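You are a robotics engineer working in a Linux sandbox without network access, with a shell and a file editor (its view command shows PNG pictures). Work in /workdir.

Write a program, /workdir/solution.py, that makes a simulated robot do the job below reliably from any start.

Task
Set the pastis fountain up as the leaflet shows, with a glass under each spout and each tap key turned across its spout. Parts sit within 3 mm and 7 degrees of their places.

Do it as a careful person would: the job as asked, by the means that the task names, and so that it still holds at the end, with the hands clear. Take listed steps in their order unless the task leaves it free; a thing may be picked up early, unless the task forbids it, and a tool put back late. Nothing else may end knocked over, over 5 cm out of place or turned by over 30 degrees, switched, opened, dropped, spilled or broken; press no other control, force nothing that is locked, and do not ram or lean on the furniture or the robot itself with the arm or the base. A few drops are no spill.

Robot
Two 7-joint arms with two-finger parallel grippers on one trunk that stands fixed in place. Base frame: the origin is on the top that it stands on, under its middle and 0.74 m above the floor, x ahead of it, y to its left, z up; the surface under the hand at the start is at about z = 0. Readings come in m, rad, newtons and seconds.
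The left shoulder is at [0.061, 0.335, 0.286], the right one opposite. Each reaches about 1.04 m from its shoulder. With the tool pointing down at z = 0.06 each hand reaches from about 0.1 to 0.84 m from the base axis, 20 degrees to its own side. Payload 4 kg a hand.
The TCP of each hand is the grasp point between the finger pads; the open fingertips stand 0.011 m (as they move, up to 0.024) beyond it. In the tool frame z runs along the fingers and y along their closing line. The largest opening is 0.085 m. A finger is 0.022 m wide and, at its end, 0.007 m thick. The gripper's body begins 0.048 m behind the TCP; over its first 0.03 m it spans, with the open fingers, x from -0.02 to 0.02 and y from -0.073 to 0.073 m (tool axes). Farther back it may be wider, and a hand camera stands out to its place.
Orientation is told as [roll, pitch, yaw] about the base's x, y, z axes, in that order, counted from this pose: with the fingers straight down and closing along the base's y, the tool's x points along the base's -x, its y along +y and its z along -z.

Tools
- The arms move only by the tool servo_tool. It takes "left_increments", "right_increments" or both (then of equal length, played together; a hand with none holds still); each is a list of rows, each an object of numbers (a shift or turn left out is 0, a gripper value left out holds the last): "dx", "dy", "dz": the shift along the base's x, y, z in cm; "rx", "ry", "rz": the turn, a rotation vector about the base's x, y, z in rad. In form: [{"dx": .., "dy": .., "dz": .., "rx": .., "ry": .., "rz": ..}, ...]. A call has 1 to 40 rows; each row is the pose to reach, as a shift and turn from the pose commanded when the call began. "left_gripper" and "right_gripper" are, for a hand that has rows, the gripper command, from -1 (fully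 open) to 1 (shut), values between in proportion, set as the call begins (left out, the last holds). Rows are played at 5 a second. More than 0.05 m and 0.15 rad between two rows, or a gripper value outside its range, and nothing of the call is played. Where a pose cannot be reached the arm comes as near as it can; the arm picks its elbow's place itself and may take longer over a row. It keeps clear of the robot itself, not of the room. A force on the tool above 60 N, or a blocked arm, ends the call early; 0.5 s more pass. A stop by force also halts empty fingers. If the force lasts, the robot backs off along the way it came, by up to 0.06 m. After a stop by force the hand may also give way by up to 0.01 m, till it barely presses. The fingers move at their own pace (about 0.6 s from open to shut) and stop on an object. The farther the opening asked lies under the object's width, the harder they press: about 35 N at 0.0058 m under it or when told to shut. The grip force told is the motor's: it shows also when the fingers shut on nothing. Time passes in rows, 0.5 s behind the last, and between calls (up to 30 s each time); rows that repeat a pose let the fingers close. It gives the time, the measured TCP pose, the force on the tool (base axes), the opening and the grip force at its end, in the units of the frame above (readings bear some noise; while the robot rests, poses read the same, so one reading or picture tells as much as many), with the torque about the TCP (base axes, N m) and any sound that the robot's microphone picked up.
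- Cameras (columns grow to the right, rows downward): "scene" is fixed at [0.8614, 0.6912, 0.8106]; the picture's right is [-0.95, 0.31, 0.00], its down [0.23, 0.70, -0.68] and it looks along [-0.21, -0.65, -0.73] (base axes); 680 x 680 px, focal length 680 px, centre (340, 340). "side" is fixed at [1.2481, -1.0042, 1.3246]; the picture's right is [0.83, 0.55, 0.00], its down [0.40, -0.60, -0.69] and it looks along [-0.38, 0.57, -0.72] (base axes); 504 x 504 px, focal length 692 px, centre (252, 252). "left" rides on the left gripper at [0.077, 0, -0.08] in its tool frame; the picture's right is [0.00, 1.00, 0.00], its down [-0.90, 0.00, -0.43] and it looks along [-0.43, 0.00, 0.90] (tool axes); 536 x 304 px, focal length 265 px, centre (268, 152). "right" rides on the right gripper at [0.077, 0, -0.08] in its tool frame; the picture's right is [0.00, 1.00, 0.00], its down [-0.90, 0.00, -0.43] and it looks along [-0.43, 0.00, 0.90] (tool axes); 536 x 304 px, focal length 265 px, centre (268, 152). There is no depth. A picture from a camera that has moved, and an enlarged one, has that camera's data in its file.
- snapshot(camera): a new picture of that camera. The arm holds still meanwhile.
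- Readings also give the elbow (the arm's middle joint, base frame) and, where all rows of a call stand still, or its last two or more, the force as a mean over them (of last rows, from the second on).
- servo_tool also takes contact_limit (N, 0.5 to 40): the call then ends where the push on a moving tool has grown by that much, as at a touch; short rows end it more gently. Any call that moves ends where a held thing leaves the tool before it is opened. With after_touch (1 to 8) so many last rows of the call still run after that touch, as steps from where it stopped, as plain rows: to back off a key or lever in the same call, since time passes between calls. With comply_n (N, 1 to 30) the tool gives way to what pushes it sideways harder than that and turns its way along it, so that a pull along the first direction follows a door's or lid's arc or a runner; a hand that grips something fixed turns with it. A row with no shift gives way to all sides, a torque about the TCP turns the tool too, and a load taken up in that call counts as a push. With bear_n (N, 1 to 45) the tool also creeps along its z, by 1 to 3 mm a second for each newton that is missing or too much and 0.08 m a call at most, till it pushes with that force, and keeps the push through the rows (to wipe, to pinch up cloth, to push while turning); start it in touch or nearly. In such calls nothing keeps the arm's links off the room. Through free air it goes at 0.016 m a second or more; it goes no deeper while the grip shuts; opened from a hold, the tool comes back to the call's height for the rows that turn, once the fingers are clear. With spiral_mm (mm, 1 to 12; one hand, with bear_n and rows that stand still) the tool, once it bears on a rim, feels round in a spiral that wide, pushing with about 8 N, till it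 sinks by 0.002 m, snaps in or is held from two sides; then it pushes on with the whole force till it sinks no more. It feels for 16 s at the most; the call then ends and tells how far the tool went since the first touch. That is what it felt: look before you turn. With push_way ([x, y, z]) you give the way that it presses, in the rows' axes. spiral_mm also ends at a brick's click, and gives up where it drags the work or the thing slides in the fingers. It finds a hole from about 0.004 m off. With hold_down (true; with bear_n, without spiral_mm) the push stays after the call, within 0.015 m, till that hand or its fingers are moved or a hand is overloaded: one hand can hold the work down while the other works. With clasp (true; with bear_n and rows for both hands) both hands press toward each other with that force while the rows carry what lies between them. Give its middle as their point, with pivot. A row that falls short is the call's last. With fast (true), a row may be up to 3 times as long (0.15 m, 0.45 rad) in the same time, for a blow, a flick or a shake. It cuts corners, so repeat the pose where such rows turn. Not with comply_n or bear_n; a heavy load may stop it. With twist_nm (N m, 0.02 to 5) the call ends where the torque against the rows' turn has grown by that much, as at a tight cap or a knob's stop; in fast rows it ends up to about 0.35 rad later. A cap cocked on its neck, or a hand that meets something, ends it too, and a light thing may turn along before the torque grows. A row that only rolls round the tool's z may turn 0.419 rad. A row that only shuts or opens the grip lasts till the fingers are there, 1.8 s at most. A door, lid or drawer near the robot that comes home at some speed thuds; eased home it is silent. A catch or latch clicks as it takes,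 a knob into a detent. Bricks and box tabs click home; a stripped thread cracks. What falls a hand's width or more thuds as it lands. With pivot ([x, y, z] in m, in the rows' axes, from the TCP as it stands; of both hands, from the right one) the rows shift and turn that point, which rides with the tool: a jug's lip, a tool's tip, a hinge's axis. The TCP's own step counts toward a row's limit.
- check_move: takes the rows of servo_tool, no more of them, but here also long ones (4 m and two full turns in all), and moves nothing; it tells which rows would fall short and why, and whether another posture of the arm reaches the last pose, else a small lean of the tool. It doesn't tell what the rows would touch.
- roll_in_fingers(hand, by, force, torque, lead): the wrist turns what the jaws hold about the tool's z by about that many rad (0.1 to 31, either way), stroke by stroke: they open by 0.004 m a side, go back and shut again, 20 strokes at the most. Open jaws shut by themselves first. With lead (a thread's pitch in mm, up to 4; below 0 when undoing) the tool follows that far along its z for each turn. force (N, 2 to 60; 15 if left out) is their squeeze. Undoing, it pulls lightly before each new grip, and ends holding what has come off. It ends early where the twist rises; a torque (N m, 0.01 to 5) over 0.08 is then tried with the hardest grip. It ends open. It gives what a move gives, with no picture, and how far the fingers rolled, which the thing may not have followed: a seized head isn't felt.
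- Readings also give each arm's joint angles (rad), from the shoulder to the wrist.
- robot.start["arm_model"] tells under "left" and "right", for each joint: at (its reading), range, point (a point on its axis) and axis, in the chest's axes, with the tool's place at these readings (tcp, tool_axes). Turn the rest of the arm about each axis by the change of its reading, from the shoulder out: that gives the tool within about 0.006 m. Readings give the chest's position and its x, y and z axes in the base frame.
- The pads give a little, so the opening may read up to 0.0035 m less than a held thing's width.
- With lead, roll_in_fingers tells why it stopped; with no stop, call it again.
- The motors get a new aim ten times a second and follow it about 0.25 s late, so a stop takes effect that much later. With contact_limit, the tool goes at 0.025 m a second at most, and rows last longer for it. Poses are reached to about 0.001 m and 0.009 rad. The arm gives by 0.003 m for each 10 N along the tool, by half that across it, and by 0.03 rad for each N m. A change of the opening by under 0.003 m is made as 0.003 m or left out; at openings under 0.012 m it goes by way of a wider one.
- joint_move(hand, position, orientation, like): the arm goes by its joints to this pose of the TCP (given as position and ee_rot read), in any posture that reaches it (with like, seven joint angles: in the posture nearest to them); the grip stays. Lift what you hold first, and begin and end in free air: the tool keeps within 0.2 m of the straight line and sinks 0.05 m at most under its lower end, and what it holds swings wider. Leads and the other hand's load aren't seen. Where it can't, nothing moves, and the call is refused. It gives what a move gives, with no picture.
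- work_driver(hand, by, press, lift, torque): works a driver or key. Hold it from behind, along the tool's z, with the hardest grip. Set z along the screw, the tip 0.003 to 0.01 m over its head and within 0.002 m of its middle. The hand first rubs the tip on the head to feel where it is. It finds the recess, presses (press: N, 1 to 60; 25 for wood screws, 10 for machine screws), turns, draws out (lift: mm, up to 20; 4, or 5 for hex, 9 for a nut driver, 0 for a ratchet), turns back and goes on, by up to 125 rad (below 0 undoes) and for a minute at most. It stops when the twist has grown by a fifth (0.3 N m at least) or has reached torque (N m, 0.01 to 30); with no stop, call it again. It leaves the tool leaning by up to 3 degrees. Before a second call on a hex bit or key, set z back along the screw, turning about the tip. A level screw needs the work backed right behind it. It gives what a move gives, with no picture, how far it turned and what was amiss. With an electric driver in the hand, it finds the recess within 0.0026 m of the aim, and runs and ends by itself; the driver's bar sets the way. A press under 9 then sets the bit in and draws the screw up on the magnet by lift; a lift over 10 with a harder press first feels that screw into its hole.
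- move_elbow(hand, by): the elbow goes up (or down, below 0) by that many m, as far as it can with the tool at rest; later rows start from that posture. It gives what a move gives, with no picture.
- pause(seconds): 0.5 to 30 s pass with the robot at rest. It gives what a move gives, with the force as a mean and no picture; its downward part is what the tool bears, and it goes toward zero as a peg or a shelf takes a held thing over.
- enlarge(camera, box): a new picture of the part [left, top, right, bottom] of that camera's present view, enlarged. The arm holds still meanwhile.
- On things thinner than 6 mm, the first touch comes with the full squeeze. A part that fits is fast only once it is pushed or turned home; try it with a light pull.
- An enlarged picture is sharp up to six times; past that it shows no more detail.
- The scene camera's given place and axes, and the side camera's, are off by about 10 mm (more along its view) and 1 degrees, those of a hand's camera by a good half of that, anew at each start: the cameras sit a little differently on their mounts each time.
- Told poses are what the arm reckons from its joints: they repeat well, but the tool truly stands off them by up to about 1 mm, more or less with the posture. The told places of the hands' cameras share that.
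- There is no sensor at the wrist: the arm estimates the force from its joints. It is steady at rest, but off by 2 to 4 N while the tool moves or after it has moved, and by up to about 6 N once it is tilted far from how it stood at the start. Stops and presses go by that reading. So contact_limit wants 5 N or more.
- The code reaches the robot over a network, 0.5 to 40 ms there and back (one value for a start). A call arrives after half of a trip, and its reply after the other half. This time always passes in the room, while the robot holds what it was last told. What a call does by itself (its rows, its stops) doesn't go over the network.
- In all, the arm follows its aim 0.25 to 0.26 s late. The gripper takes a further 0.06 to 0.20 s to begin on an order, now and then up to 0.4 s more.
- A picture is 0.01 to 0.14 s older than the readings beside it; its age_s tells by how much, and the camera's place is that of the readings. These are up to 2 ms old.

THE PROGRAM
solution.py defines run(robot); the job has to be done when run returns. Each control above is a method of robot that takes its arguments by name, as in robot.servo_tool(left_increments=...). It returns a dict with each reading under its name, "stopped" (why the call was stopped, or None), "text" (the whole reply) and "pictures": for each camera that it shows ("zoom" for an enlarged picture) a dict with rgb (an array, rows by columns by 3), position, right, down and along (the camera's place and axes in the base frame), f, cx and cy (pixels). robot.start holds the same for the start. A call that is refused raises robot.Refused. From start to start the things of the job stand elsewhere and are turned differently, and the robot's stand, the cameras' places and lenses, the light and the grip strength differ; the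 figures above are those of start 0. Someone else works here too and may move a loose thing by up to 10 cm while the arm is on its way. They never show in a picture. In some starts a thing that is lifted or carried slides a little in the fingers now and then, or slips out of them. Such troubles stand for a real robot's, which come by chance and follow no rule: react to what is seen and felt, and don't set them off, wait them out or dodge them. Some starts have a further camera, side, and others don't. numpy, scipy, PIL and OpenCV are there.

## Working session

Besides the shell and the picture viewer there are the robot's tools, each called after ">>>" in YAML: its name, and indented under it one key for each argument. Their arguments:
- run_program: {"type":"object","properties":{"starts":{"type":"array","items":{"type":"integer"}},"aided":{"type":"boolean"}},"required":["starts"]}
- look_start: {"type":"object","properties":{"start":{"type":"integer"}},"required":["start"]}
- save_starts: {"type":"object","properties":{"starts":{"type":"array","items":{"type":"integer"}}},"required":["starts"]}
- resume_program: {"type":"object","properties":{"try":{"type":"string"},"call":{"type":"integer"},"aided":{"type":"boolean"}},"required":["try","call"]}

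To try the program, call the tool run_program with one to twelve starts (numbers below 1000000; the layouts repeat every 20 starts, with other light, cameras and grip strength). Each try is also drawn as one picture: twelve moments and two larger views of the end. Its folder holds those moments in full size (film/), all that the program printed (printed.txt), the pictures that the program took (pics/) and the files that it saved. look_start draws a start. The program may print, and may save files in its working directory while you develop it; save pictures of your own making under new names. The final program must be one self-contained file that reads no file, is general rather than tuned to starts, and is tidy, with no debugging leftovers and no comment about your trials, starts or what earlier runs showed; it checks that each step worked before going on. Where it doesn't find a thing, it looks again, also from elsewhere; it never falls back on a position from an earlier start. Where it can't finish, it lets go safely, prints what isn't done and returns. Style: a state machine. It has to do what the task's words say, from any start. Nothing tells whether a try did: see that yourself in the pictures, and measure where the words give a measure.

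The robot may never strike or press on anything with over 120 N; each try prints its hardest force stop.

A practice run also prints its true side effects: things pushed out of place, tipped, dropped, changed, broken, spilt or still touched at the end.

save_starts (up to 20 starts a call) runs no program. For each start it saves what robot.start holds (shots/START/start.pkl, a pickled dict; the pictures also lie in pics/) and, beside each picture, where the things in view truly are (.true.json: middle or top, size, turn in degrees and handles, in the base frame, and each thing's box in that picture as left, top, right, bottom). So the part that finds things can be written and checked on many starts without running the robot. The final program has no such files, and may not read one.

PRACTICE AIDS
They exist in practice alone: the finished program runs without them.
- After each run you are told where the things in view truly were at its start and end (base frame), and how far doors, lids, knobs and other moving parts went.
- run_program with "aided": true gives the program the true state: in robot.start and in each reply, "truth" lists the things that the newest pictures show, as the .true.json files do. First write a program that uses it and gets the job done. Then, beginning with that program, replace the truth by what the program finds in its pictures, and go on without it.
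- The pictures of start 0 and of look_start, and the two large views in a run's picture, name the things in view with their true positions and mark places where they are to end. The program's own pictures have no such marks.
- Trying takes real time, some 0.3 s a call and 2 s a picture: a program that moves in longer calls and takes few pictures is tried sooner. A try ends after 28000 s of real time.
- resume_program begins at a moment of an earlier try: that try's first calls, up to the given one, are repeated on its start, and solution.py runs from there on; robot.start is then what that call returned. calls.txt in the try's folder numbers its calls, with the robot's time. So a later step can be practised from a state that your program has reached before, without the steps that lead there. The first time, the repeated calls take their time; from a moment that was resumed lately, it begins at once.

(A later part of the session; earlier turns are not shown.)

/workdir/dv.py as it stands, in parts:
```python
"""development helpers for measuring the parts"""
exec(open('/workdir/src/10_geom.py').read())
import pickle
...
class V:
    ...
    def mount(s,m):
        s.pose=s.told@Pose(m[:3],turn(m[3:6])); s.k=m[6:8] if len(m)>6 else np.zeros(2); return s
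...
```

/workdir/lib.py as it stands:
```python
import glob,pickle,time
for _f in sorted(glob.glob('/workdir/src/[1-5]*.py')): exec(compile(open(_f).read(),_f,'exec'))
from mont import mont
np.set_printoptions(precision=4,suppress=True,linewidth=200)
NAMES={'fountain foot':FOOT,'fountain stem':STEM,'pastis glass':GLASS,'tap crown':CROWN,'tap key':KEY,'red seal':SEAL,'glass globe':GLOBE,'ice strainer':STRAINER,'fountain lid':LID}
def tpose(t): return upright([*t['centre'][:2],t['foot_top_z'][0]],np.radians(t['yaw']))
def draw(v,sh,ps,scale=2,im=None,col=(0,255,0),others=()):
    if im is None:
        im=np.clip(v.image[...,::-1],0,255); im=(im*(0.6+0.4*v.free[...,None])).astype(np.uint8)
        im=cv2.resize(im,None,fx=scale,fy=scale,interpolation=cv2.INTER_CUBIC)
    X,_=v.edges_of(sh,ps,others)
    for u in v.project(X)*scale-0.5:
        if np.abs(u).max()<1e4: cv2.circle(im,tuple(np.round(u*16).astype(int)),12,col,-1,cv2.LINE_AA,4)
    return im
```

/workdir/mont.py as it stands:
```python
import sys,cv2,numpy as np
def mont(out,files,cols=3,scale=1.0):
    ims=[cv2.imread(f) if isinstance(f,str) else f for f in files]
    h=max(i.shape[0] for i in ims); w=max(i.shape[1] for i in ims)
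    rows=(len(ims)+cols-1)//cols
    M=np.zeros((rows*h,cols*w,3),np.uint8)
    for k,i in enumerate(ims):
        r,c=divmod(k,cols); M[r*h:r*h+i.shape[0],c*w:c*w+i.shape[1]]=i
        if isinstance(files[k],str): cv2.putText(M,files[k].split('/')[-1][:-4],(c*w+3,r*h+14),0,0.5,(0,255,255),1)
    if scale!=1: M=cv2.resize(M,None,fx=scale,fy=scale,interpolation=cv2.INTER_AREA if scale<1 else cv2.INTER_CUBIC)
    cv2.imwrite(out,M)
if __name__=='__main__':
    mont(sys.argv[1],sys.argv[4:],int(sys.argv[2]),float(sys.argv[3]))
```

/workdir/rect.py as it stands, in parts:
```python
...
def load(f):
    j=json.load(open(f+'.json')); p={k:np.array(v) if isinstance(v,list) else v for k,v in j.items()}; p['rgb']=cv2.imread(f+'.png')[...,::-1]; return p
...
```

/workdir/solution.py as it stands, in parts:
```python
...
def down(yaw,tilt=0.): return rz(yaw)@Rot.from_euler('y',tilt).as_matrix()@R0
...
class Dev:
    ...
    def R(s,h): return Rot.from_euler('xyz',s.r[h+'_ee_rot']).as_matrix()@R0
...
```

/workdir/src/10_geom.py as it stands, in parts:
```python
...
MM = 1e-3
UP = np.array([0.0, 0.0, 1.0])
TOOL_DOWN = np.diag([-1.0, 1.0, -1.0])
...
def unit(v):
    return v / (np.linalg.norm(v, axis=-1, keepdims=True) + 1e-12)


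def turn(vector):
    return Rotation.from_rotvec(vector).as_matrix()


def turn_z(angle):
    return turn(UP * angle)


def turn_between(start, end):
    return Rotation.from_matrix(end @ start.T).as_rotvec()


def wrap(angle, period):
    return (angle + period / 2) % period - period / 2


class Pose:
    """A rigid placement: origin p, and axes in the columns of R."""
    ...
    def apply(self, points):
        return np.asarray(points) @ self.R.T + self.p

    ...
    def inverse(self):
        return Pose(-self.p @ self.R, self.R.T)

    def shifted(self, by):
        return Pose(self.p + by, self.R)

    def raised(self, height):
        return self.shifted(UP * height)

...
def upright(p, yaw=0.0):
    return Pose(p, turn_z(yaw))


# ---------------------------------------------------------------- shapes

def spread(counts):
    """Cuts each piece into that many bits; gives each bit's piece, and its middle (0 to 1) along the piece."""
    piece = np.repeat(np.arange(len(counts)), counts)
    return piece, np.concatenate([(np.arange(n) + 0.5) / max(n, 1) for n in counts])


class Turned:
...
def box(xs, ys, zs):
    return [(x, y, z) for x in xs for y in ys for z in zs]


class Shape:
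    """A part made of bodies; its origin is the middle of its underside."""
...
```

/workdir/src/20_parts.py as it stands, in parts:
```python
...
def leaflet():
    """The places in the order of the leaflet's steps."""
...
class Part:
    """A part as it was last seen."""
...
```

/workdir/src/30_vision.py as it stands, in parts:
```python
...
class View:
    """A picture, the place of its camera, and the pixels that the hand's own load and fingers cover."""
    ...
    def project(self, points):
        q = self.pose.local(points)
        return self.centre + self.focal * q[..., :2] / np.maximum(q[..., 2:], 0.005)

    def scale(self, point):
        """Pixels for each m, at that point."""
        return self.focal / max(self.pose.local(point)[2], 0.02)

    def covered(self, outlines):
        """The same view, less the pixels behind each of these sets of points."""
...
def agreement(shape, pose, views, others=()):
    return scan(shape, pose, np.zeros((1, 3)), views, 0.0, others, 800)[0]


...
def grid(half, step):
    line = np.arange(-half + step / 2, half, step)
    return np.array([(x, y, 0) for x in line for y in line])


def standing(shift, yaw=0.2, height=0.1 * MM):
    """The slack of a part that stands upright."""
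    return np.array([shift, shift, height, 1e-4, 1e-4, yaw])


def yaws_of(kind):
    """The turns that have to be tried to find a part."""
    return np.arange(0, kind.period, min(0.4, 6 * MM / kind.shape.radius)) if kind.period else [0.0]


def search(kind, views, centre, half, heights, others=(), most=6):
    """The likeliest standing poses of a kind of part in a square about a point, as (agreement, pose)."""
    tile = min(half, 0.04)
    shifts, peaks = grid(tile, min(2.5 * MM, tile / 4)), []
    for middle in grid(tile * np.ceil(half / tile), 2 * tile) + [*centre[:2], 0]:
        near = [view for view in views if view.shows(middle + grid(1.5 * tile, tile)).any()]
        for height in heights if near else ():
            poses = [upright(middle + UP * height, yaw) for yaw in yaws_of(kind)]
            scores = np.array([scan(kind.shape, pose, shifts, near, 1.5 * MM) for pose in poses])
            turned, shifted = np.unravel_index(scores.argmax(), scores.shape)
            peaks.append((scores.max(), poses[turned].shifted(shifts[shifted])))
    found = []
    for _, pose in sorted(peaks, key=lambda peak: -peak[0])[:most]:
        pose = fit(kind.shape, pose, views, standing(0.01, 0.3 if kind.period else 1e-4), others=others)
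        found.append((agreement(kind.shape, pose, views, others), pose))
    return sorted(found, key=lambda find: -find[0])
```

```bash
cd /workdir && cat > src/40_hand.py <<'E'


# ---------------------------------------------------------------- moving

FULL_OPENING = 0.085
TOUCH = 6.0


class Trouble(Exception):
    """A step did not go as it should."""


class Slipped(Trouble):
    """The load has left the fingers."""


def fingertip(width):
    """How far the fingertips stand beyond the TCP at that opening."""
    swing = (width / 2 - 0.005) / 0.057
    return 0.024 - 0.0526 * (1 - np.sqrt(1 - swing ** 2))


def finger_blocks(width):
    """The corners, in the tool frame, of three convex pieces for each finger."""
    tip, half = fingertip(width) / MM, width / 2 / MM
    pieces = [box((-12, 12), (half, half + 9), (tip - 39, tip + 1)),
              box((-9, 9), (half + 6, half + 16), (tip - 45, tip - 4)),
              box((-20, 20), (half + 1, half + 22), (tip - 38,)) + box((-20, 20), (5, 74), (-50,))]
    return [np.array(piece) * [MM, side * MM, MM] for piece in pieces for side in (-1, 1)]


def pointing_down(position, yaw):
    return Pose(position, turn_z(yaw) @ TOOL_DOWN)


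class Hand:
    """One arm with its gripper and camera. readings is shared between the hands."""

    def __init__(self, robot, side, readings):
        self.robot, self.side, self.readings = robot, side, readings
        self.sign = 1 if side == "left" else -1
        self.aim = self.pose
        self.load = None
        self.mount = Pose()
        self.camera = View(robot.start["pictures"][side])
        self.lens = self.pose.inverse() @ self.camera.told
        model = robot.start["arm_model"][side]
        joints = np.array(model["point"])
        self.shoulder = joints[1] + robot.start["chest position"]
        self.wrist = -UP * np.linalg.norm(joints[5] - model["tcp"])
        self.reach = np.linalg.norm(joints[3] - joints[1]) + np.linalg.norm(joints[5] - joints[3]) - 0.008

    def read(self, name):
        return np.array(self.readings[f"{self.side}_{name}"])

    @property
    def pose(self):
        return Pose(self.read("position"), Rotation.from_euler("xyz", self.read("ee_rot")).as_matrix() @ TOOL_DOWN)

    @property
    def width(self):
        return float(self.read("width"))

    def yaw_of(self, pose):
        """The tool's yaw, counted within this wrist's range."""
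        return self.sign * QUARTER + wrap(pose.yaw - self.sign * QUARTER, 2 * np.pi)

    def reaches(self, pose):
        return (np.linalg.norm(pose.apply(self.wrist) - self.shoulder) < self.reach
                and -0.25 < self.sign * self.yaw_of(pose) < np.pi + 0.25)

    def play(self, poses, opening=None, **options):
        """Goes through the poses, one for each row. Tells why the robot stopped early, if it did."""
        steps = [np.r_[(pose.p - self.aim.p) * 100, turn_between(self.aim.R, pose.R)] for pose in poses]
        options[f"{self.side}_increments"] = [dict(zip(("dx", "dy", "dz", "rx", "ry", "rz"), map(float, step)))
                                              for step in steps]
        if opening is not None:
            options[f"{self.side}_gripper"] = float(np.clip(1 - 2 * opening / FULL_OPENING, -1, 1))
        reply = self.robot.servo_tool(**options)
        self.readings.update(reply)
        exact = not reply["stopped"] and "bear_n" not in options and np.linalg.norm(self.pose.p - poses[-1].p) < 4 * MM
        self.aim = blend(poses[-1], self.pose, 0.25) if exact else self.pose
        if self.load and self.width < self.load.kind.width - 3 * MM:
            raise Slipped(f"the {self.load.kind.name} has left the fingers")
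        return reply["stopped"]

    def line(self, start, goal, stride):
        """Rows from one pose to another that begin and end gently."""
        spin = self.yaw_of(goal) - self.yaw_of(start)
        unspun = Pose(goal.p, turn_z(-spin) @ goal.R)
        rows = max(np.linalg.norm(goal.p - start.p) / stride,
                   (abs(spin) + np.linalg.norm(turn_between(start.R, unspun.R))) / 0.11)
        shares = np.linspace(0, 1, int(np.ceil(1.3 * rows + 1e-6)) + 1)[1:]
        poses = []
        for share in shares - 0.3 * np.sin(2 * np.pi * shares) / (2 * np.pi):
            pose = blend(start, unspun, share)
            poses.append(Pose(pose.p, turn_z(spin * share) @ pose.R))
        return poses

    def go(self, *goals, opening=None):
        """Moves through free air by way of these poses, and comes to rest."""
        poses = [self.aim]
        for goal in goals:
            poses += self.line(poses[-1], goal, 0.025 if self.load else 0.04)
        poses = poses[1:] + [goals[-1]]
        for first in range(0, len(poses), 24):
            stopped = self.play(poses[first:first + 24], opening)
            if stopped:
                raise Trouble(f"the {self.side} hand was stopped: {stopped}")
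        if np.linalg.norm(self.pose.p - goals[-1].p) > 5 * MM:
            raise Trouble(f"the {self.side} hand fell short")

    def feel(self, goal, stride=4 * MM):
        """Moves slowly to a pose; tells whether it touched something on the way."""
        poses = self.line(self.aim, goal, max(stride, np.linalg.norm(goal.p - self.aim.p) / 28))
        return bool(self.play(poses + [goal], contact_limit=TOUCH))

    def set_fingers(self, opening):
        self.play([self.aim], opening)

    def look(self, kind, pose, radius=None):
        """An enlarged view of a part, or of a ball of that radius about a pose's origin."""
        self.camera.told, self.camera.mount = self.pose @ self.lens, self.mount
        if radius is None:
            pixels = self.camera.project(pose.apply(kind.shape.corners))
            margin = 8 * MM * self.camera.scale(pose.p)
        else:
            pixels, margin = self.camera.project(pose.p)[None], radius * self.camera.scale(pose.p)
        size = np.array(self.camera.free.shape[::-1])
        half = np.minimum(max((np.ptp(pixels, axis=0) / 2 + margin) / size).clip(1 / 12), 0.5) * size
        middle = np.clip((pixels.min(0) + pixels.max(0)) / 2, half, size - half)
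        corners = [int(round(v)) for v in (*(middle - half), *(middle + half))]
        return self.view_of(self.robot.enlarge(camera=self.side, box=corners)["pictures"]["zoom"])

    def look_around(self):
        return self.view_of(self.robot.snapshot(camera=self.side)["pictures"][self.side])

    def view_of(self, picture):
        return View(picture, self.mount).covered(self.pose.apply(block) for block in finger_blocks(self.width))
E
python3 - <<'E'
s=open('/workdir/src/10_geom.py').read()
s=s.replace('''    return Pose(p, turn_z(yaw))
''','''    return Pose(p, turn_z(yaw))


def blend(start, end, share):
    return Pose(start.p + share * (end.p - start.p), turn(share * turn_between(start.R, end.R)) @ start.R)


def apart(a, b):
    """The distance between two poses, seen from above."""
    return np.linalg.norm((a.p - b.p)[:2])
''')
open('/workdir/src/10_geom.py','w').write(s)
E
cat > src/50_job.py <<'E'


# ---------------------------------------------------------------- the job

CLEARANCE = 0.02
WORK_AREA = (np.array([0.55, 0.0]), 0.32)
MOUNT_SLACK = [0.006] * 3 + [0.012] * 3


class Job:
    """The state machine. Each state is a method that returns the next state, or None at the end."""

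    def __init__(self, robot):
        self.robot = robot
        readings = dict(robot.start)
        self.hands = [Hand(robot, side, readings) for side in ("left", "right")]
        self.places = leaflet()
        self.fitted = {}
        self.loose = []
        self.hand = self.place = self.part = None

    def run(self):
        state = self.find_foot
        while state:
            try:
                state = state()
            except Trouble as trouble:
                print(f"{state.__name__}: {trouble}")
                state = self.recover

    # what is known of the table

    @property
    def foot(self):
        return self.fitted[self.places[0]]

    def parts(self, but=None):
        return [part for part in (*self.fitted.values(), *self.loose) if part is not but]

    def seat(self, place):
        """Where a place's part belongs, from where the part under it is."""
        base = self.fitted[place.base].pose
        if place.kind in (STEM, CROWN):
            base = upright(base.p, self.foot.pose.yaw)
        return base @ place.seat

    # ways through the room

    def top_near(self, start, end, radius):
        """The highest point of the parts within a radius of a way, seen from above."""
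        way, top = (end - start)[:2], BOARD
        for part in self.parts():
            corners = part.pose.apply(part.kind.shape.corners)
            along = np.clip((corners - start)[:, :2] @ way / (way @ way + 1e-9), 0, 1)
            near = np.linalg.norm((corners - start)[:, :2] - along[:, None] * way, axis=1) < radius
            top = max(top, corners[near, 2].max(initial=BOARD))
        return top

    def clear_height(self, hand, start, end):
        """The least height of the TCP at which the hand and its load pass over everything on a way."""
        below, radius = 0.025, hand.width / 2 + 0.02
        if hand.load:
            corners = hand.load.pose.apply(hand.load.kind.shape.corners)
            below = max(below, corners[:, 2].max())
            radius = max(radius, np.linalg.norm(corners[:, :2], axis=1).max())
        return CLEARANCE + max(self.top_near(start, end, radius + 0.025) + below, self.top_near(start, end, 0.125))

    def travel(self, hand, goal, opening=None):
        """Up, across and down to a pose, with the other hand out of the way."""
        self.park(self.hands[self.hands[0] is hand])
        start = hand.aim
        height = self.clear_height(hand, start.p, goal.p)
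        hand.go(start.raised(max(0, height - start.p[2])), goal.raised(max(0, height - goal.p[2])), goal,
                opening=opening)

    def park(self, hand):
        rest = pointing_down(hand.shoulder + [0.42, hand.sign * 0.08, 0.03], hand.sign * 0.8)
        if apart(hand.aim, rest) > 0.01:
            height = max(rest.p[2], self.clear_height(hand, hand.aim.p, rest.p))
            hand.go(hand.aim.raised(max(0, height - hand.aim.p[2])), rest.raised(height - rest.p[2]), rest)

    def lookout(self, hand, point, yaw, height, slant=0.35):
        """The pose, at that height of the TCP, from which the camera sees a point at a slant from straight down."""
        pose = pointing_down([*point[:2], height], yaw)
        eye = pose.apply(hand.lens.p)
        return pose.shifted(pose.R[:, 0] * ((eye[2] - point[2]) * np.tan(slant) - hand.lens.p[0]))

    def tool_yaws(self, hand, kind, yaw):
        """The yaws of the tool that suit a part turned by that yaw, the handiest first."""
        period = kind.period or np.pi / 8
        yaws = wrap(yaw if kind.period else 0, period) + period * np.arange(-10, 11)
        yaws = [y for y in yaws if -0.25 < hand.sign * y < np.pi + 0.25]
        return sorted(yaws, key=lambda y: abs(hand.sign * y - 1.0))

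    # getting to know the table

    def find_foot(self):
        finds = []
        for camera in ("scene", "left", "right"):
            view = View(self.robot.start["pictures"][camera])
            finds += search(FOOT, [view], *WORK_AREA, [TABLE], most=2)
        score, pose = max(finds, key=lambda find: find[0])
        self.fitted[self.places[0]] = Part(FOOT, pose)
        return self.calibrate

    def calibrate(self):
        """Finds how each hand's camera sits on its mount, from views all round the foot."""
        for hand in self.hands:
            views, pose = [], self.foot.pose
            for yaw in (0.0, 1.5, 3.0):
                self.travel(hand, self.lookout(hand, pose.p, hand.sign * yaw, 0.215, 0.4), FULL_OPENING)
                view = hand.look(FOOT, pose, 0.135)
                _, pose = search(FOOT, [view], pose.p, 0.04, [TABLE], most=1)[0]
                views.append(view)
            for reach in (20 * MM, 6 * MM, 2 * MM):
                pose = fit(FOOT.shape, pose, views, standing(0.02, height=1e-5), reach, mount_slack=MOUNT_SLACK)
            hand.mount, self.foot.pose = views[0].mount, pose
            self.note("calibrated", hand.side, agreement(FOOT.shape, pose, views), hand.mount.p, turn_between(np.eye(3), hand.mount.R), pose.p, pose.yaw)
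        return self.survey

    def survey(self):
        """Looks over each hand's side of the foot for the loose parts."""
        for hand in self.hands:
            centre = self.foot.pose.p + [0, hand.sign * 0.29, 0]
            views = []
            for yaw in (0.0, 1.5):
                self.travel(hand, self.lookout(hand, centre, hand.sign * yaw, 0.30, 0.3))
                views.append(hand.look(None, Pose(centre), 0.2))
            self.find_loose(hand, centre, views)
        return self.choose

    # one step of the leaflet

    def choose(self):
        """Takes the next step of the leaflet; of like parts, the one nearest to a place of its kind."""
        empty = [place for place in self.places if place not in self.fitted]
        if not empty:
            return self.finish
        pairs = [(place, part) for place in empty for part in self.loose if place.kind is part.kind is empty[0].kind]
        if not pairs:
            raise Trouble(f"no {empty[0].kind.name} is found")
        self.place, self.part = min(pairs, key=lambda pair: apart(self.seat(pair[0]), pair[1].pose))
        self.hand = self.hands[int(self.part.pose.p[1] < self.foot.pose.p[1])]
        return self.approach

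    def grip_pose(self, part, yaw):
        return pointing_down(part.pose.p + UP * (part.kind.pinch + fingertip(part.kind.width)), yaw)

    def examine(self, hand, part, spread=8 * MM):
        """Takes a close look at a standing part and corrects its pose. Tells how well the picture agrees."""
        kind, others = part.kind, self.parts(but=part)
        view = hand.look(kind, part.pose)
        score, pose = search(kind, [view], part.pose.p, spread, [part.pose.p[2]], others, 1)[0]
        if kind is STEM:
            peg = Shape(kind.shape.bodies[1])
            pose = max((upright(pose.p, yaw) for yaw in np.arange(0, QUARTER, 0.05)),
                       key=lambda turned: agreement(peg, turned, [view]))
        part.pose = fit(kind.shape, pose, [view], standing(2 * MM, 0.05 if kind.period else 1e-4), 1.5 * MM, others)
        score = agreement(kind.shape, part.pose, [view], others)
        self.seen("examine", kind, part.pose, view, score, others)
        return score

    def approach(self):
        hand, part = self.hand, self.part
        for _ in range(2):
            yaw = self.tool_yaws(hand, part.kind, part.pose.yaw)[0]
            height = self.clear_height(hand, part.pose.p, part.pose.p)
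            above = pointing_down([*part.pose.p[:2], max(height, self.grip_pose(part, yaw).p[2] + 0.05)], yaw)
            if apart(above, hand.aim) < 5 * MM and abs(yaw - hand.yaw_of(hand.aim)) < 0.2:
                break
            self.travel(hand, above, part.kind.opening)
            if self.examine(hand, part) < 0.3:
                raise Trouble(f"the {part.kind.name} is not where it was")
        return self.grasp

    def grasp(self):
        hand, part, kind = self.hand, self.part, self.part.kind
        yaw = min(self.tool_yaws(hand, kind, part.pose.yaw), key=lambda y: abs(y - hand.yaw_of(hand.aim)))
        grip = self.grip_pose(part, yaw)
        hand.go(grip.raised(kind.shape.height - kind.pinch + 0.012))
        if hand.feel(grip):
            raise Trouble(f"the fingers met something beside the {kind.name}")
        hand.set_fingers(kind.width - 4 * MM)
        hand.play([hand.aim] * 2)
        if abs(hand.width - kind.width) > 2.5 * MM:
            raise Trouble(f"the fingers missed the {kind.name}")
        held = hand.pose.inverse() @ upright(part.pose.p, hand.pose.yaw)
        held.p[1] = 0
        hand.load = Part(kind, held)
        self.loose.remove(part)
        hand.go(hand.aim.raised(0.025))
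        return self.carry

    def tool_for(self, seat):
        """The tool pose that puts the load on a seat, at the yaw nearest to the tool's present one."""
        hand, kind = self.hand, self.hand.load.kind
        now = (hand.aim @ hand.load.pose).yaw
        yaw = now - wrap(now - seat.yaw, kind.period) if kind.period else now
        return upright(seat.p, yaw) @ hand.load.pose.inverse()

    def carry(self):
        hand, kind = self.hand, self.place.kind
        seat = self.seat(self.place)
        yaw = self.tool_yaws(hand, kind, seat.yaw)[0]
        sight = pointing_down(seat.p, yaw)
        sight = sight.shifted(-sight.R[:, 0] * kind.stand_off)
        sight.p[2] = self.clear_height(hand, sight.p, seat.p)
        self.travel(hand, sight)
        return self.sight

    def sight(self):
        """Measures the part on which the load is to sit."""
        hand, base = self.hand, self.fitted[self.place.base]
        others = self.parts(but=base)
        mouth = self.seat(self.place).raised(self.place.kind.depth / 2)
        view = hand.look(base.kind, mouth, 0.05)
        view = view.covered((hand.pose @ hand.load.pose).apply(body.corners) for body in hand.load.kind.shape.bodies)
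        base.pose = fit(base.kind.shape, base.pose, [view], standing(3 * MM, 0.01 if base.kind.period else 1e-4), 4 * MM, others)
        score = agreement(base.kind.shape, base.pose, [view], others)
        self.seen("sight", base.kind, base.pose, view, score, others)
        if score < 0.25:
            raise Trouble(f"the {base.kind.name} is not where it was")
        return self.line_up

    def check_load(self):
        """Measures how the load sits in the fingers."""
        hand, kind = self.hand, self.hand.load.kind
        pose = hand.pose @ hand.load.pose
        view = hand.look(kind, pose)
        slack = [2 * MM, 2 * MM, 2 * MM, 0.02, 0.02, 0.02 if kind.period else 1e-4]
        fitted = fit(kind.shape, pose, [view], slack, 3 * MM)
        score = agreement(kind.shape, fitted, [view])
        self.seen("load", kind, fitted, view, score, (), pose)
        hand.load.pose = hand.pose.inverse() @ fitted

    def line_up(self):
        hand, kind = self.hand, self.place.kind
        seat = self.seat(self.place)
        above = self.tool_for(seat.raised(kind.depth + 0.015))
        hand.go(above.raised(max(0, hand.aim.p[2] - above.p[2])), above)
        self.check_load()
        mouth = seat.raised(kind.depth + 2 * MM)
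        goal = self.tool_for(mouth)
        hand.feel(goal, 3 * MM)
        for _ in range(8):
            miss = (hand.pose @ hand.load.pose).p - mouth.p
            self.note("miss", miss / MM)
            if np.linalg.norm(miss[:2]) < kind.play:
                break
            hand.play([hand.aim.shifted(-0.6 * miss * [1, 1, 0])] * 2)
        return self.insert

    def gap(self):
        return (self.hand.pose @ self.hand.load.pose).p[2] - self.seat(self.place).p[2]

    def insert(self):
        hand = self.hand
        touched = hand.feel(hand.aim.raised(-self.gap() - 3 * MM), 1.5 * MM)
        self.note("insert", touched, "gap", self.gap() / MM, hand.read("wrist_force"), ((hand.pose @ hand.load.pose).p - self.seat(self.place).p) / MM)
        if self.gap() > 2 * MM:
            hand.play([hand.aim] * 3, bear_n=8, spiral_mm=4)
            self.note("spiral gap", self.gap() / MM, hand.read("wrist_force"), ((hand.pose @ hand.load.pose).p - self.seat(self.place).p) / MM)
        if self.gap() > 2 * MM:
            raise Trouble(f"the {self.place.kind.name} does not go in")
        return self.release

    def release(self):
        hand, kind = self.hand, self.place.kind
        self.fitted[self.place] = Part(kind, self.seat(self.place))
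        hand.load = None
        hand.set_fingers(kind.opening)
        hand.go(hand.aim.raised(kind.shape.height - kind.pinch + 0.025))
        return self.verify

    def verify(self):
        hand, part = self.hand, self.fitted[self.place]
        kind, others = part.kind, self.parts(but=part)
        view = hand.look(kind, part.pose)
        pose = fit(kind.shape, part.pose, [view], [2 * MM] * 3 + [0.02, 0.02, 0.05 if kind.period else 1e-4], 3 * MM, others)
        self.seen("verify", kind, pose, view, agreement(kind.shape, pose, [view], others), others, part.pose)
        part.pose = fit(kind.shape, part.pose, [view], standing(2 * MM, 0.05 if kind.period else 1e-4), 3 * MM, others)
        return self.choose

    def recover(self):
        return None

    def finish(self):
        for hand in self.hands:
            self.park(hand)


def run(robot):
    Job(robot).run()
E
cat > src/90_dev.py <<'E'


# ================================================================ development only
import pickle, traceback
np.set_printoptions(precision=4, suppress=True, linewidth=200)
NAMES = {'fountain foot': FOOT, 'fountain stem': STEM, 'pastis glass': GLASS, 'tap crown': CROWN, 'tap key': KEY, 'red seal': SEAL, 'glass globe': GLOBE, 'ice strainer': STRAINER, 'fountain lid': LID}
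LOG = []
class Spy:
    def __init__(s, robot):
        s.r = robot; s.start = robot.start; s.Refused = robot.Refused; s.n = 0; s.truth = robot.start.get('truth'); s.t = 0
    def __getattr__(s, name):
        def call(**kw):
            r = getattr(s.r, name)(**kw); s.n += 1
            s.t = r.get('t', s.t)
            if r.get('truth'): s.truth = r['truth']
            for p in r['pictures'].values(): p['call'] = s.n; p['truth'] = r.get('truth')
            for l in r['text'].split('\n'):
                if l and not any(l.startswith(k) for k in ('t:', 'left_', 'right_', 'chest', 'taken')) and 'joints allow' not in l and 'times; it' not in l: print(f'   |{s.n}|', l)
            return r
        return call
_init = View.__init__
def _vinit(s, picture, mount=None):
    _init(s, picture, mount); s.picture = picture
View.__init__ = _vinit
def pack(v):
    p = dict(v.picture); p['rgb'] = cv2.imencode('.png', p['rgb'])[1]
    return dict(picture=p, mount=(v.mount.p, v.mount.R), free=cv2.imencode('.png', v.free)[1])
def tpose(t): return upright([*t['centre'][:2], t['foot_top_z'][0]], np.radians(t['yaw']))
def note(s, *a): print(f'[{s.robot.n} t{s.robot.t}]', *[round(float(x), 4) if isinstance(x, (float, np.floating)) else x for x in a])
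def seen(s, tag, kind, pose, view, score, others=(), before=None):
    extra = []
    if before is not None: extra += ['moved', ((pose.p - before.p) / MM).round(2), np.degrees(turn_between(before.R, pose.R)).round(1)]
    ts = [t for t in view.picture.get('truth') or [] if NAMES.get(t['name']) is kind]
    if ts:
        t = min(ts, key=lambda t: apart(tpose(t), pose)); extra += ['truth', t['centre'], t['foot_top_z'], t['yaw'], t.get('tilt'), 'err', ((pose.p - tpose(t).p) / MM).round(1)]
    s.note(tag, kind.name, round(score, 2), pose.p, round(np.degrees(pose.yaw), 1), *extra)
    LOG.append(dict(tag=tag, kind=kind.name, pose=(pose.p, pose.R), before=before and (before.p, before.R), views=[pack(view)], score=score, others=[(o.kind.name, o.pose.p, o.pose.R) for o in others], call=s.robot.n))
Job.note, Job.seen = note, seen
def find_loose(s, hand, centre, views):
    LOG.append(dict(tag='survey', centre=centre, views=[pack(v) for v in views], foot=(s.foot.pose.p, s.foot.pose.R), call=s.robot.n))
    for v in views:
        for t in v.picture['truth']:
            k = NAMES.get(t['name'])
            if k and k is not FOOT and not any(apart(tpose(t), p.pose) < 0.01 for p in s.loose): s.loose.append(Part(k, tpose(t)))
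if not hasattr(Job, 'find_loose'): Job.find_loose = find_loose
def run(robot):
    try: Job(Spy(robot)).run()
    except Exception: traceback.print_exc(); print(traceback.format_exc())
    pickle.dump(LOG, open('log.pkl', 'wb'))
E
cat > build.sh <<'E'
#!/bin/bash
cd /workdir
if [ "$1" = final ]; then cat src/[0-5]*.py > solution.py; else cat src/[0-5]*.py src/90_dev.py $1 > solution.py; fi
python3 -c "import solution" && wc -l solution.py
E
chmod +x build.sh && ./build.sh && cat > tmp/t2.py <<'E'
import sys; sys.path.insert(0,'/workdir')
from lib import *
import json
for i in range(0,20,3):
    s=pickle.load(open(f'shots/{i}/start.pkl','rb'))
    tr=[t for t in json.load(open(f'shots/{i}/pics/000_scene.true.json')) if t['name']=='fountain foot'] if 0 else None
    for c in ('scene','left','right'):
        t=time.time(); f=search(FOOT,[View(s['pictures'][c])],*WORK_AREA,[0],most=2)
        print(i,c,round(time.time()-t,1),[(round(a,2),p.p[:2],round(np.degrees(p.yaw))) for a,p in f])
E
python3 tmp/t2.py; grep foot\  truth_all.txt | awk 'NR%3==1'
```

```text
1004 solution.py
0 scene 33.0 [(np.float64(0.89), array([0.5819, 0.0274]), 80), (np.float64(0.38), array([0.6931, 0.0077]), 80)]
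0 left 24.9 [(np.float64(0.93), array([0.584 , 0.0438]), 81), (np.float64(0.29), array([ 0.3408, -0.1627]), 52)]
0 right 17.9 [(np.float64(0.88), array([0.5834, 0.042 ]), 82), (np.float64(0.67), array([0.5942, 0.1504]), 86)]
3 scene 31.0 [(np.float64(0.91), array([0.5666, 0.0522]), 85), (np.float64(0.37), array([0.6768, 0.0402]), 83)]
3 left 28.0 [(np.float64(0.93), array([0.5737, 0.0522]), 86), (np.float64(0.34), array([ 0.5659, -0.0614]), 86)]
3 right 21.5 [(np.float64(0.83), array([0.5734, 0.0409]), 86), (np.float64(0.54), array([0.4908, 0.0658]), 63)]
6 scene 30.1 [(np.float64(0.9), array([0.5586, 0.0098]), 1), (np.float64(0.65), array([0.5584, 0.0025]), 0)]
6 left 26.0 [(np.float64(0.86), array([0.5491, 0.0455]), 1), (np.float64(0.86), array([0.5491, 0.0455]), 1)]
6 right 22.6 [(np.float64(0.89), array([0.5474, 0.0448]), 2), (np.float64(0.75), array([0.5443, 0.1586]), 2)]
9 scene 32.5 [(np.float64(0.8), array([0.5659, 0.1022]), 88), (np.float64(0.35), array([0.6798, 0.0936]), 84)]
9 left 26.1 [(np.float64(0.93), array([0.5654, 0.0459]), 87), (np.float64(0.36), array([0.6786, 0.0396]), 87)]
9 right 23.1 [(np.float64(0.9), array([0.5661, 0.044 ]), 87), (np.float64(0.54), array([0.4514, 0.1537]), 6)]
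12 scene 24.9 [(np.float64(0.85), array([0.6125, 0.0713]), 3), (np.float64(0.82), array([0.612, 0.074]), 2)]
12 left 26.6 [(np.float64(0.9), array([0.613 , 0.0502]), 2), (np.float64(0.4), array([0.611 , 0.1655]), 1)]
12 right 20.3 [(np.float64(0.82), array([0.6074, 0.0663]), 3), (np.float64(0.73), array([0.5998, 0.1778]), 7)]
15 scene 26.8 [(np.float64(0.9), array([0.5579, 0.0357]), 85), (np.float64(0.79), array([0.5549, 0.0377]), 86)]
15 left 18.7 [(np.float64(0.86), array([0.5719, 0.0406]), 85), (np.float64(0.29), array([ 0.3634, -0.0606]), 4)]
15 right 16.1 [(np.float64(0.83), array([0.576 , 0.0349]), 85), (np.float64(0.53), array([0.5739, 0.1337]), 6)]
18 scene 20.5 [(np.float64(0.82), array([0.6151, 0.0631]), 1), (np.float64(0.33), array([0.6125, 0.1743]), 1)]
18 left 18.2 [(np.float64(0.93), array([0.587 , 0.0378]), 1), (np.float64(0.32), array([0.3192, 0.0313]), 57)]
18 right 17.2 [(np.float64(0.91), array([0.5858, 0.0307]), 2), (np.float64(0.59), array([0.5038, 0.1622]), 62)]
   fountain foot [0.583, 0.046, 0.021] [0.228, 0.228, 0.042] 81.0 [0.0, 0.042] 
   fountain foot [0.577, 0.043, 0.021] [0.228, 0.228, 0.042] 86.0 [0.0, 0.042] 
   fountain foot [0.554, 0.041, 0.021] [0.228, 0.228, 0.042] 91.0 [0.0, 0.042] 
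   fountain foot [0.568, 0.049, 0.021] [0.228, 0.228, 0.042] 87.0 [0.0, 0.042] 
   fountain foot [0.608, 0.056, 0.021] [0.228, 0.228, 0.042] 93.0 [0.0, 0.042] 
   fountain foot [0.579, 0.043, 0.021] [0.228, 0.228, 0.042] 84.0 [0.0, 0.042] 
   fountain foot [0.584, 0.036, 0.021] [0.228, 0.228, 0.042] 92.0 [0.0, 0.042] 
```

```bash
cd /workdir && python3 - <<'E'
s=open('/workdir/src/30_vision.py').read()
i=s.index('def yaws_of'); j=s.index('def search')
s=s[:i]+s[j:]
s=s.replace('''    shifts, peaks = grid(tile, min(2.5 * MM, tile / 4)), []
''','''    step = min(max(2.5 * MM, kind.shape.radius / 25), tile / 4)
    yaws = np.arange(0, kind.period or 0.1, np.clip(2.5 * step / kind.shape.radius, 0.1, 0.4))
    shifts, peaks = grid(tile, step), []
''').replace('for yaw in yaws_of(kind)]','for yaw in yaws]').replace('near, 1.5 * MM) for pose','near, 0.6 * step) for pose')
open('/workdir/src/30_vision.py','w').write(s)
s=open('/workdir/src/50_job.py').read()
s=s.replace('''        finds = []
        for camera in ("scene", "left", "right"):
            view = View(self.robot.start["pictures"][camera])
            finds += search(FOOT, [view], *WORK_AREA, [TABLE], most=2)
        score, pose = max(finds, key=lambda find: find[0])
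''','''        for camera in ("left", "right", "scene"):
            view = View(self.robot.start["pictures"][camera])
            score, pose = search(FOOT, [view], *WORK_AREA, [TABLE], most=3)[0]
            if score > 0.7:
                break
''')
open('/workdir/src/50_job.py','w').write(s)
E
./build.sh
```

```text
1001 solution.py
```

>>> run_program:
  starts: [0]
  aided: true

```text
start 0: the program ran to its end; ended at 44 s after 17 calls; force stops 0; side effects: none; picture: runs/006_start0/film.png
truly, at the start (base frame, m): fountain foot middle [0.583, 0.046, 0.021], turned 81.0 degrees; fountain stem middle [0.698, -0.144, 0.063], turned 90.0 degrees; pastis glass middle [0.507, 0.435, 0.049], turned 86.0 degrees; pastis glass middle [0.698, -0.322, 0.049], turned 90.0 degrees; pastis glass middle [0.698, -0.232, 0.049], turned 90.0 degrees; pastis glass middle [0.596, 0.429, 0.049], turned 86.0 degrees; tap crown middle [0.555, -0.182, 0.035], turned 90.0 degrees; tap key middle [0.716, 0.425, 0.033], turned 86.0 degrees; tap key middle [0.615, -0.317, 0.033], turned 90.0 degrees; tap key middle [0.555, -0.317, 0.033], turned 90.0 degrees; tap key middle [0.682, 0.367, 0.033], turned 86.0 degrees; red seal middle [0.485, -0.307, 0.025], turned 90.0 degrees; glass globe middle [0.522, 0.299, 0.067], turned 86.0 degrees; ice strainer middle [0.631, 0.256, 0.033], turned 86.0 degrees; fountain lid middle [0.712, 0.294, 0.03], turned 86.0 degrees; fountain leaflet middle [0.302, -0.111, 0.133], turned 91.0 degrees
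truly, at the end (base frame, m): fountain foot middle [0.583, 0.046, 0.021], turned 81.0 degrees; fountain stem middle [0.698, -0.144, 0.063], turned 90.0 degrees; pastis glass middle [0.507, 0.435, 0.049], turned 86.0 degrees; pastis glass middle [0.698, -0.322, 0.049], turned 90.0 degrees; pastis glass middle [0.698, -0.232, 0.049], turned 90.0 degrees; pastis glass middle [0.596, 0.429, 0.049], turned 86.0 degrees; tap crown middle [0.555, -0.182, 0.035], turned 90.0 degrees; tap key middle [0.716, 0.425, 0.033], turned 86.0 degrees; tap key middle [0.615, -0.317, 0.033], turned 90.0 degrees; tap key middle [0.555, -0.317, 0.033], turned 90.0 degrees; tap key middle [0.682, 0.367, 0.033], turned 86.0 degrees; red seal middle [0.485, -0.307, 0.025], turned 90.0 degrees; glass globe middle [0.522, 0.299, 0.067], turned 86.0 degrees; ice strainer middle [0.631, 0.256, 0.033], turned 86.0 degrees; fountain lid middle [0.712, 0.294, 0.03], turned 86.0 degrees; dark fountain parts board middle [0.605, 0.338, 0.015], turned 86.0 degrees
ry: Job(Spy(robot)).run()
         ~~~~~~~~~~~~~~~~~~~^^
  File "solution.py", line 685, in run
    state = state()
  File "solution.py", line 786, in survey
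    self.travel(hand, self.lookout(hand, centre, hand.sign * yaw, 0.30, 0.3))
    ~~~~~~~~~~~^^^^^^^^^^^^^^^^^^^^^^^^^^^^^^^^^^^^^^^^^^^^^^^^^^^^^^^^^^^^^^
  File "solution.py", line 729, in travel
    self.park(self.hands[self.hands[0] is hand])
    ~~~~~~~~~^^^^^^^^^^^^^^^^^^^^^^^^^^^^^^^^^^^
  File "solution.py", line 739, in park
    hand.go(hand.aim.raised(max(0, height - hand.aim.p[2])), rest.raised(height - rest.p[2]), rest)
    ~~~~~~~^^^^^^^^^^^^^^^^^^^^^^^^^^^^^^^^^^^^^^^^^^^^^^^^^^^^^^^^^^^^^^^^^^^^^^^^^^^^^^^^^^^^^^^^
  File "solution.py", line 627, in go
    stopped = self.play(poses[first:first + 24], opening)
  File "solution.py", line 599, in play
    reply = self.robot.servo_tool(**options)
  File "solution.py", line 965, in call
    r = getattr(s.r, name)(**kw); s.n += 1
           ~~~~~~~~~~~~^^
Refused: row 1 steps farther than a row can; nothing moved
Traceback (most recent call last):
  File "solution.py", line 999, in run
    try: Job(Spy(robot)).run()
         ~~~~~~~~~~~~~~~~~~~^^
  File "solution.py", line 685, in run
    state = state()
  File "solution.py", line 786, in survey
    self.travel(hand, self.lookout(hand, centre, hand.sign * yaw, 0.30, 0.3))
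    ~~~~~~~~~~~^^^^^^^^^^^^^^^^^^^^^^^^^^^^^^^^^^^^^^^^^^^^^^^^^^^^^^^^^^^^^^
  File "solution.py", line 729, in travel
    self.park(self.hands[self.hands[0] is hand])
    ~~~~~~~~~^^^^^^^^^^^^^^^^^^^^^^^^^^^^^^^^^^^
  File "solution.py", line 739, in park
    hand.go(hand.aim.raised(max(0, height - hand.aim.p[2])), rest.raised(height - rest.p[2]), rest)
    ~~~~~~~^^^^^^^^^^^^^^^^^^^^^^^^^^^^^^^^^^^^^^^^^^^^^^^^^^^^^^^^^^^^^^^^^^^^^^^^^^^^^^^^^^^^^^^^
  File "solution.py", line 627, in go
    stopped = self.play(poses[first:first + 24], opening)
  File "solution.py", line 599, in play
    reply = self.robot.servo_tool(**options)
  File "solution.py", line 965, in call
    r = getattr(s.r, name)(**kw); s.n += 1
Refused: row 1 steps farther than a row can; nothing moved
```

```bash
cd /workdir && head -20 runs/006_start0/printed.txt; cat runs/006_start0/calls.txt | cut -c1-250
```

```text
[7 t19.2] calibrated left 0.9372 [-0.0029 -0.0047 -0.0014] [-0.0092  0.0061  0.0059] [ 0.5839  0.0447 -0.    ] 1.4049
[15 t42.0] calibrated right 0.9166 [ 0.0025 -0.0032 -0.0037] [ 0.0034  0.0044 -0.002 ] [ 0.5827  0.0464 -0.0001] 1.4377
   |16| right hand out of reach, approached as far as the arm can: row 2 (row 2: joint 4 at its end (1 is at the shoulder); short by 0.006 m and 0.0 rad)
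Traceback (most recent call last):
  File "solution.py", line 999, in run
    try: Job(Spy(robot)).run()
         ~~~~~~~~~~~~~~~~~~~^^
  File "solution.py", line 685, in run
    state = state()
  File "solution.py", line 786, in survey
    self.travel(hand, self.lookout(hand, centre, hand.sign * yaw, 0.30, 0.3))
    ~~~~~~~~~~~^^^^^^^^^^^^^^^^^^^^^^^^^^^^^^^^^^^^^^^^^^^^^^^^^^^^^^^^^^^^^^
  File "solution.py", line 729, in travel
    self.park(self.hands[self.hands[0] is hand])
    ~~~~~~~~~^^^^^^^^^^^^^^^^^^^^^^^^^^^^^^^^^^^
  File "solution.py", line 739, in park
    hand.go(hand.aim.raised(max(0, height - hand.aim.p[2])), rest.raised(height - rest.p[2]), rest)
    ~~~~~~~^^^^^^^^^^^^^^^^^^^^^^^^^^^^^^^^^^^^^^^^^^^^^^^^^^^^^^^^^^^^^^^^^^^^^^^^^^^^^^^^^^^^^^^^
  File "solution.py", line 627, in go
    stopped = self.play(poses[first:first + 24], opening)
1 7.2 s servo_tool
2 9.3 s servo_tool
3 9.3 s enlarge
4 14.3 s servo_tool
5 14.3 s enlarge
6 19.2 s servo_tool
7 19.3 s enlarge
8 25.5 s servo_tool
9 27.8 s servo_tool
10 32.1 s servo_tool
11 32.1 s enlarge
12 37.0 s servo_tool
13 37.0 s enlarge
14 42.0 s servo_tool
15 42.0 s enlarge
16 43.6 s servo_tool
```

```bash
cd /workdir && python3 - <<'E'
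s=open('/workdir/src/40_hand.py').read()
s=s.replace('''    def play(self''','''    def within_reach(self, pose):
        """The pose, drawn toward the shoulder on its level as far as is needed to reach it."""
        arm = pose.apply(self.wrist) - self.shoulder
        excess = np.linalg.norm(arm[:2]) - np.sqrt(self.reach ** 2 - arm[2] ** 2)
        return pose.shifted(-unit(arm * [1, 1, 0]) * max(0.0, excess))

    def play(self''')
s=s.replace('''            if stopped:
                raise Trouble(f"the {self.side} hand was stopped: {stopped}")
        if np.linalg.norm(self.pose.p - goals[-1].p) > 5 * MM:
            raise Trouble(f"the {self.side} hand fell short")
''','''            if stopped or np.linalg.norm(self.pose.p - poses[:first + 24][-1].p) > 5 * MM:
                raise Trouble(f"the {self.side} hand did not get there: {stopped or 'out of reach'}")
''')
open('/workdir/src/40_hand.py','w').write(s)
s=open('/workdir/src/50_job.py').read()
i=s.index('    def travel('); j=s.index('    def tool_yaws')
s=s[:i]+'''    def cross(self, hand, goal, opening=None):
        """Up, across and down to a pose."""
        start = hand.aim
        height = self.clear_height(hand, start.p, goal.p)
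        corners = [hand.within_reach(pose.raised(height - pose.p[2])) for pose in (start, goal) if pose.p[2] < height]
        hand.go(*corners, goal, opening=opening)

    def park(self, hand):
        rest = pointing_down(hand.shoulder + [0.42, hand.sign * 0.08, 0.03], hand.sign * 0.8)
        if apart(hand.aim, rest) > 0.01:
            self.cross(hand, rest)

    def travel(self, hand, goal, opening=None):
        """Crosses to a pose, with the other hand out of the way."""
        self.park(self.hands[self.hands[0] is hand])
        self.cross(hand, goal, opening)

    def lookout(self, hand, point, yaw, height, slant=0.35):
        """The pose, at that height of the TCP, from which the camera sees a point at a slant from straight down."""
        pose = pointing_down([*point[:2], height], yaw)
        eye = pose.apply(hand.lens.p)
        return hand.within_reach(pose.shifted(pose.R[:, 0] * ((eye[2] - point[2]) * np.tan(slant) - hand.lens.p[0])))

'''+s[j:]
s=s.replace('''            for yaw in (0.0, 1.5, 3.0):
                self.travel(hand, self.lookout(hand, pose.p, hand.sign * yaw, 0.215, 0.4), FULL_OPENING)
''','''            for yaw, aside in ((0.0, 0.12), (0.0, -0.02), (1.5, 0.0), (3.0, 0.0)):
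                point = pose.p + [0, hand.sign * aside, 0]
                self.travel(hand, self.lookout(hand, point, hand.sign * yaw, 0.2), FULL_OPENING)
''')
open('/workdir/src/50_job.py','w').write(s)
E
./build.sh
```

```text
1009 solution.py
```

>>> run_program:
  starts: [0]
  aided: true

```text
start 0: the program ran to its end; ended at 312 s after 179 calls; force stops 0; side effects: fountain key2 is still touched; picture: runs/007_start0/film.png
truly, at the start (base frame, m): fountain foot middle [0.583, 0.046, 0.021], turned 81.0 degrees; fountain stem middle [0.698, -0.144, 0.063], turned 90.0 degrees; pastis glass middle [0.507, 0.435, 0.049], turned 86.0 degrees; pastis glass middle [0.698, -0.322, 0.049], turned 90.0 degrees; pastis glass middle [0.698, -0.232, 0.049], turned 90.0 degrees; pastis glass middle [0.596, 0.429, 0.049], turned 86.0 degrees; tap crown middle [0.555, -0.182, 0.035], turned 90.0 degrees; tap key middle [0.716, 0.425, 0.033], turned 86.0 degrees; tap key middle [0.615, -0.317, 0.033], turned 90.0 degrees; tap key middle [0.555, -0.317, 0.033], turned 90.0 degrees; tap key middle [0.682, 0.367, 0.033], turned 86.0 degrees; red seal middle [0.485, -0.307, 0.025], turned 90.0 degrees; glass globe middle [0.522, 0.299, 0.067], turned 86.0 degrees; ice strainer middle [0.631, 0.256, 0.033], turned 86.0 degrees; fountain lid middle [0.712, 0.294, 0.03], turned 86.0 degrees; fountain leaflet middle [0.302, -0.111, 0.133], turned 91.0 degrees
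truly, at the end (base frame, m): fountain foot middle [0.583, 0.046, 0.021], turned 81.0 degrees; fountain stem middle [0.583, 0.046, 0.071], turned 76.0 degrees; pastis glass middle [0.647, 0.094, 0.053], turned 86.0 degrees; pastis glass middle [0.518, -0.002, 0.053], turned 90.0 degrees; pastis glass middle [0.63, -0.019, 0.053], turned 90.0 degrees; pastis glass middle [0.536, 0.11, 0.053], turned 85.0 degrees; tap crown middle [0.578, 0.042, 0.135], turned 78.0 degrees; tap key middle [0.716, 0.425, 0.033], turned 86.0 degrees; tap key middle [0.608, -0.01, 0.135], turned 44.0 degrees; tap key middle [0.533, 0.008, 0.137], turned 126.0 degrees; tap key middle [0.641, 0.031, 0.023], turned 151.0 degrees; red seal middle [0.485, -0.307, 0.025], turned 90.0 degrees; glass globe middle [0.522, 0.299, 0.067], turned 86.0 degrees; ice strainer middle [0.631, 0.256, 0.033], turned 86.0 degrees; fountain lid middle [0.712, 0.294, 0.03], turned 86.0 degrees; fountain leaflet middle [0.302, -0.111, 0.133], turned 91.0 degrees
[0.6824 0.3662 0.014 ] 85.9 truth [0.682, 0.367, 0.033] [0.014, 0.051] 86.0 0 err [ 0.4 -0.8 -0. ]
[141 t246.6] sight crown 0.83 [0.5833 0.0442 0.1074] 81.5 truth [0.583, 0.046, 0.131] [0.108, 0.154] 82.0 0 err [ 0.3 -1.8 -0.6]
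[143 t247.9] load tap key 0.41 [0.6319 0.0791 0.1452] 126.4 moved [ 0.46 -0.27 -0.91] [0.1 0.1 0. ] truth [0.631, 0.08, 0.165] [0.146, 0.183] 127.0 1 err [ 0.9 -0.9 -0.8]
[144 t249.9] miss [ 0.2197 -0.4114  0.2793]
[145 t254.5] insert False gap -1.9204 [ 3.5 -1.1  0.6] [ 0.3977  0.1466 -1.9204]
[148 t256.5] verify tap key 0.92 [0.6309 0.0797 0.1142] 126.7 moved [-0.65 -0.16 -1.17] [-0.3 -0.2  0.2] truth [0.631, 0.081, 0.135] [0.116, 0.153] 127.0 0 err [-0.1 -1.3 -1.8]
[151 t263.6] examine tap key 0.77 [ 0.6158 -0.3162  0.014 ] 89.7 truth [0.615, -0.317, 0.033] [0.014, 0.051] 90.0 0 err [ 0.8  0.8 -0. ]
[158 t275.5] sight crown 0.81 [0.5833 0.0457 0.1074] 81.1 truth [0.583, 0.046, 0.131] [0.108, 0.154] 81.0 0 err [ 0.3 -0.3 -0.6]
[160 t276.8] load tap key 0.33 [ 0.6194 -0.0038  0.1459] -143.8 moved [ 0.5  -0.59 -0.17] [0. 0. 0.] truth [0.618, -0.004, 0.165] [0.147, 0.184] 36.0 0 err [ 1.4  0.2 -1.1]
[161 t278.8] miss [ 0.0083 -0.0127  0.0263]
[162 t283.3] insert False gap -1.9716 [ 0.6 -0.7  2.4] [ 0.7641 -0.189  -1.9716]
[165 t285.4] verify tap key 0.45 [ 0.6193 -0.0022  0.1147] 35.4 moved [ 0.72  0.63 -0.69] [-0.3  0.4 -0.7] truth [0.611, -0.007, 0.135] [0.116, 0.153] 36.0 0 err [ 8.3  4.8 -1.3]
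[167 t289.3] examine tap key 0.7 [ 0.556  -0.3165  0.014 ] 89.7 truth [0.555, -0.317, 0.033] [0.014, 0.051] 90.0 0 err [ 1.   0.5 -0. ]
[174 t301.6] sight crown 0.32 [0.583  0.0471 0.1074] 81.5 truth [0.583, 0.046, 0.131] [0.108, 0.154] 73.0 0 err [-0.   1.1 -0.6]
[176 t302.9] load tap key 0.44 [0.5352 0.0133 0.1461] -53.8 moved [ 0.32  1.11 -0.41] [0.2 0.2 0. ] truth [0.535, 0.012, 0.165] [0.147, 0.184] 126.0 0 err [ 0.2  1.3 -0.9]
[177 t304.9] miss [-0.3326  0.2548 -0.0997]
   |178| stopped in row 12 (right hand): the force on the tool changed by as much as was asked; the commanded pose now lies on the row's line, as far along as the tool got
[178 t307.9] insert True gap 9.5923 [-0.5 -1.1  0.7] [-0.0109 -0.4346  9.5923]
   |179| the right tool went since the first touch: [-0.0016, -0.0013, -0.0053]
   |179| stopped in row 3 (right hand): it sank and bears again, or is held from two sides; the commanded pose is now the measured one
[179 t312.1] spiral gap 2.0991 [-0.3 -0.1  1. ] [-1.674  -1.7032  2.0991]
insert: the tap key does not go in
```

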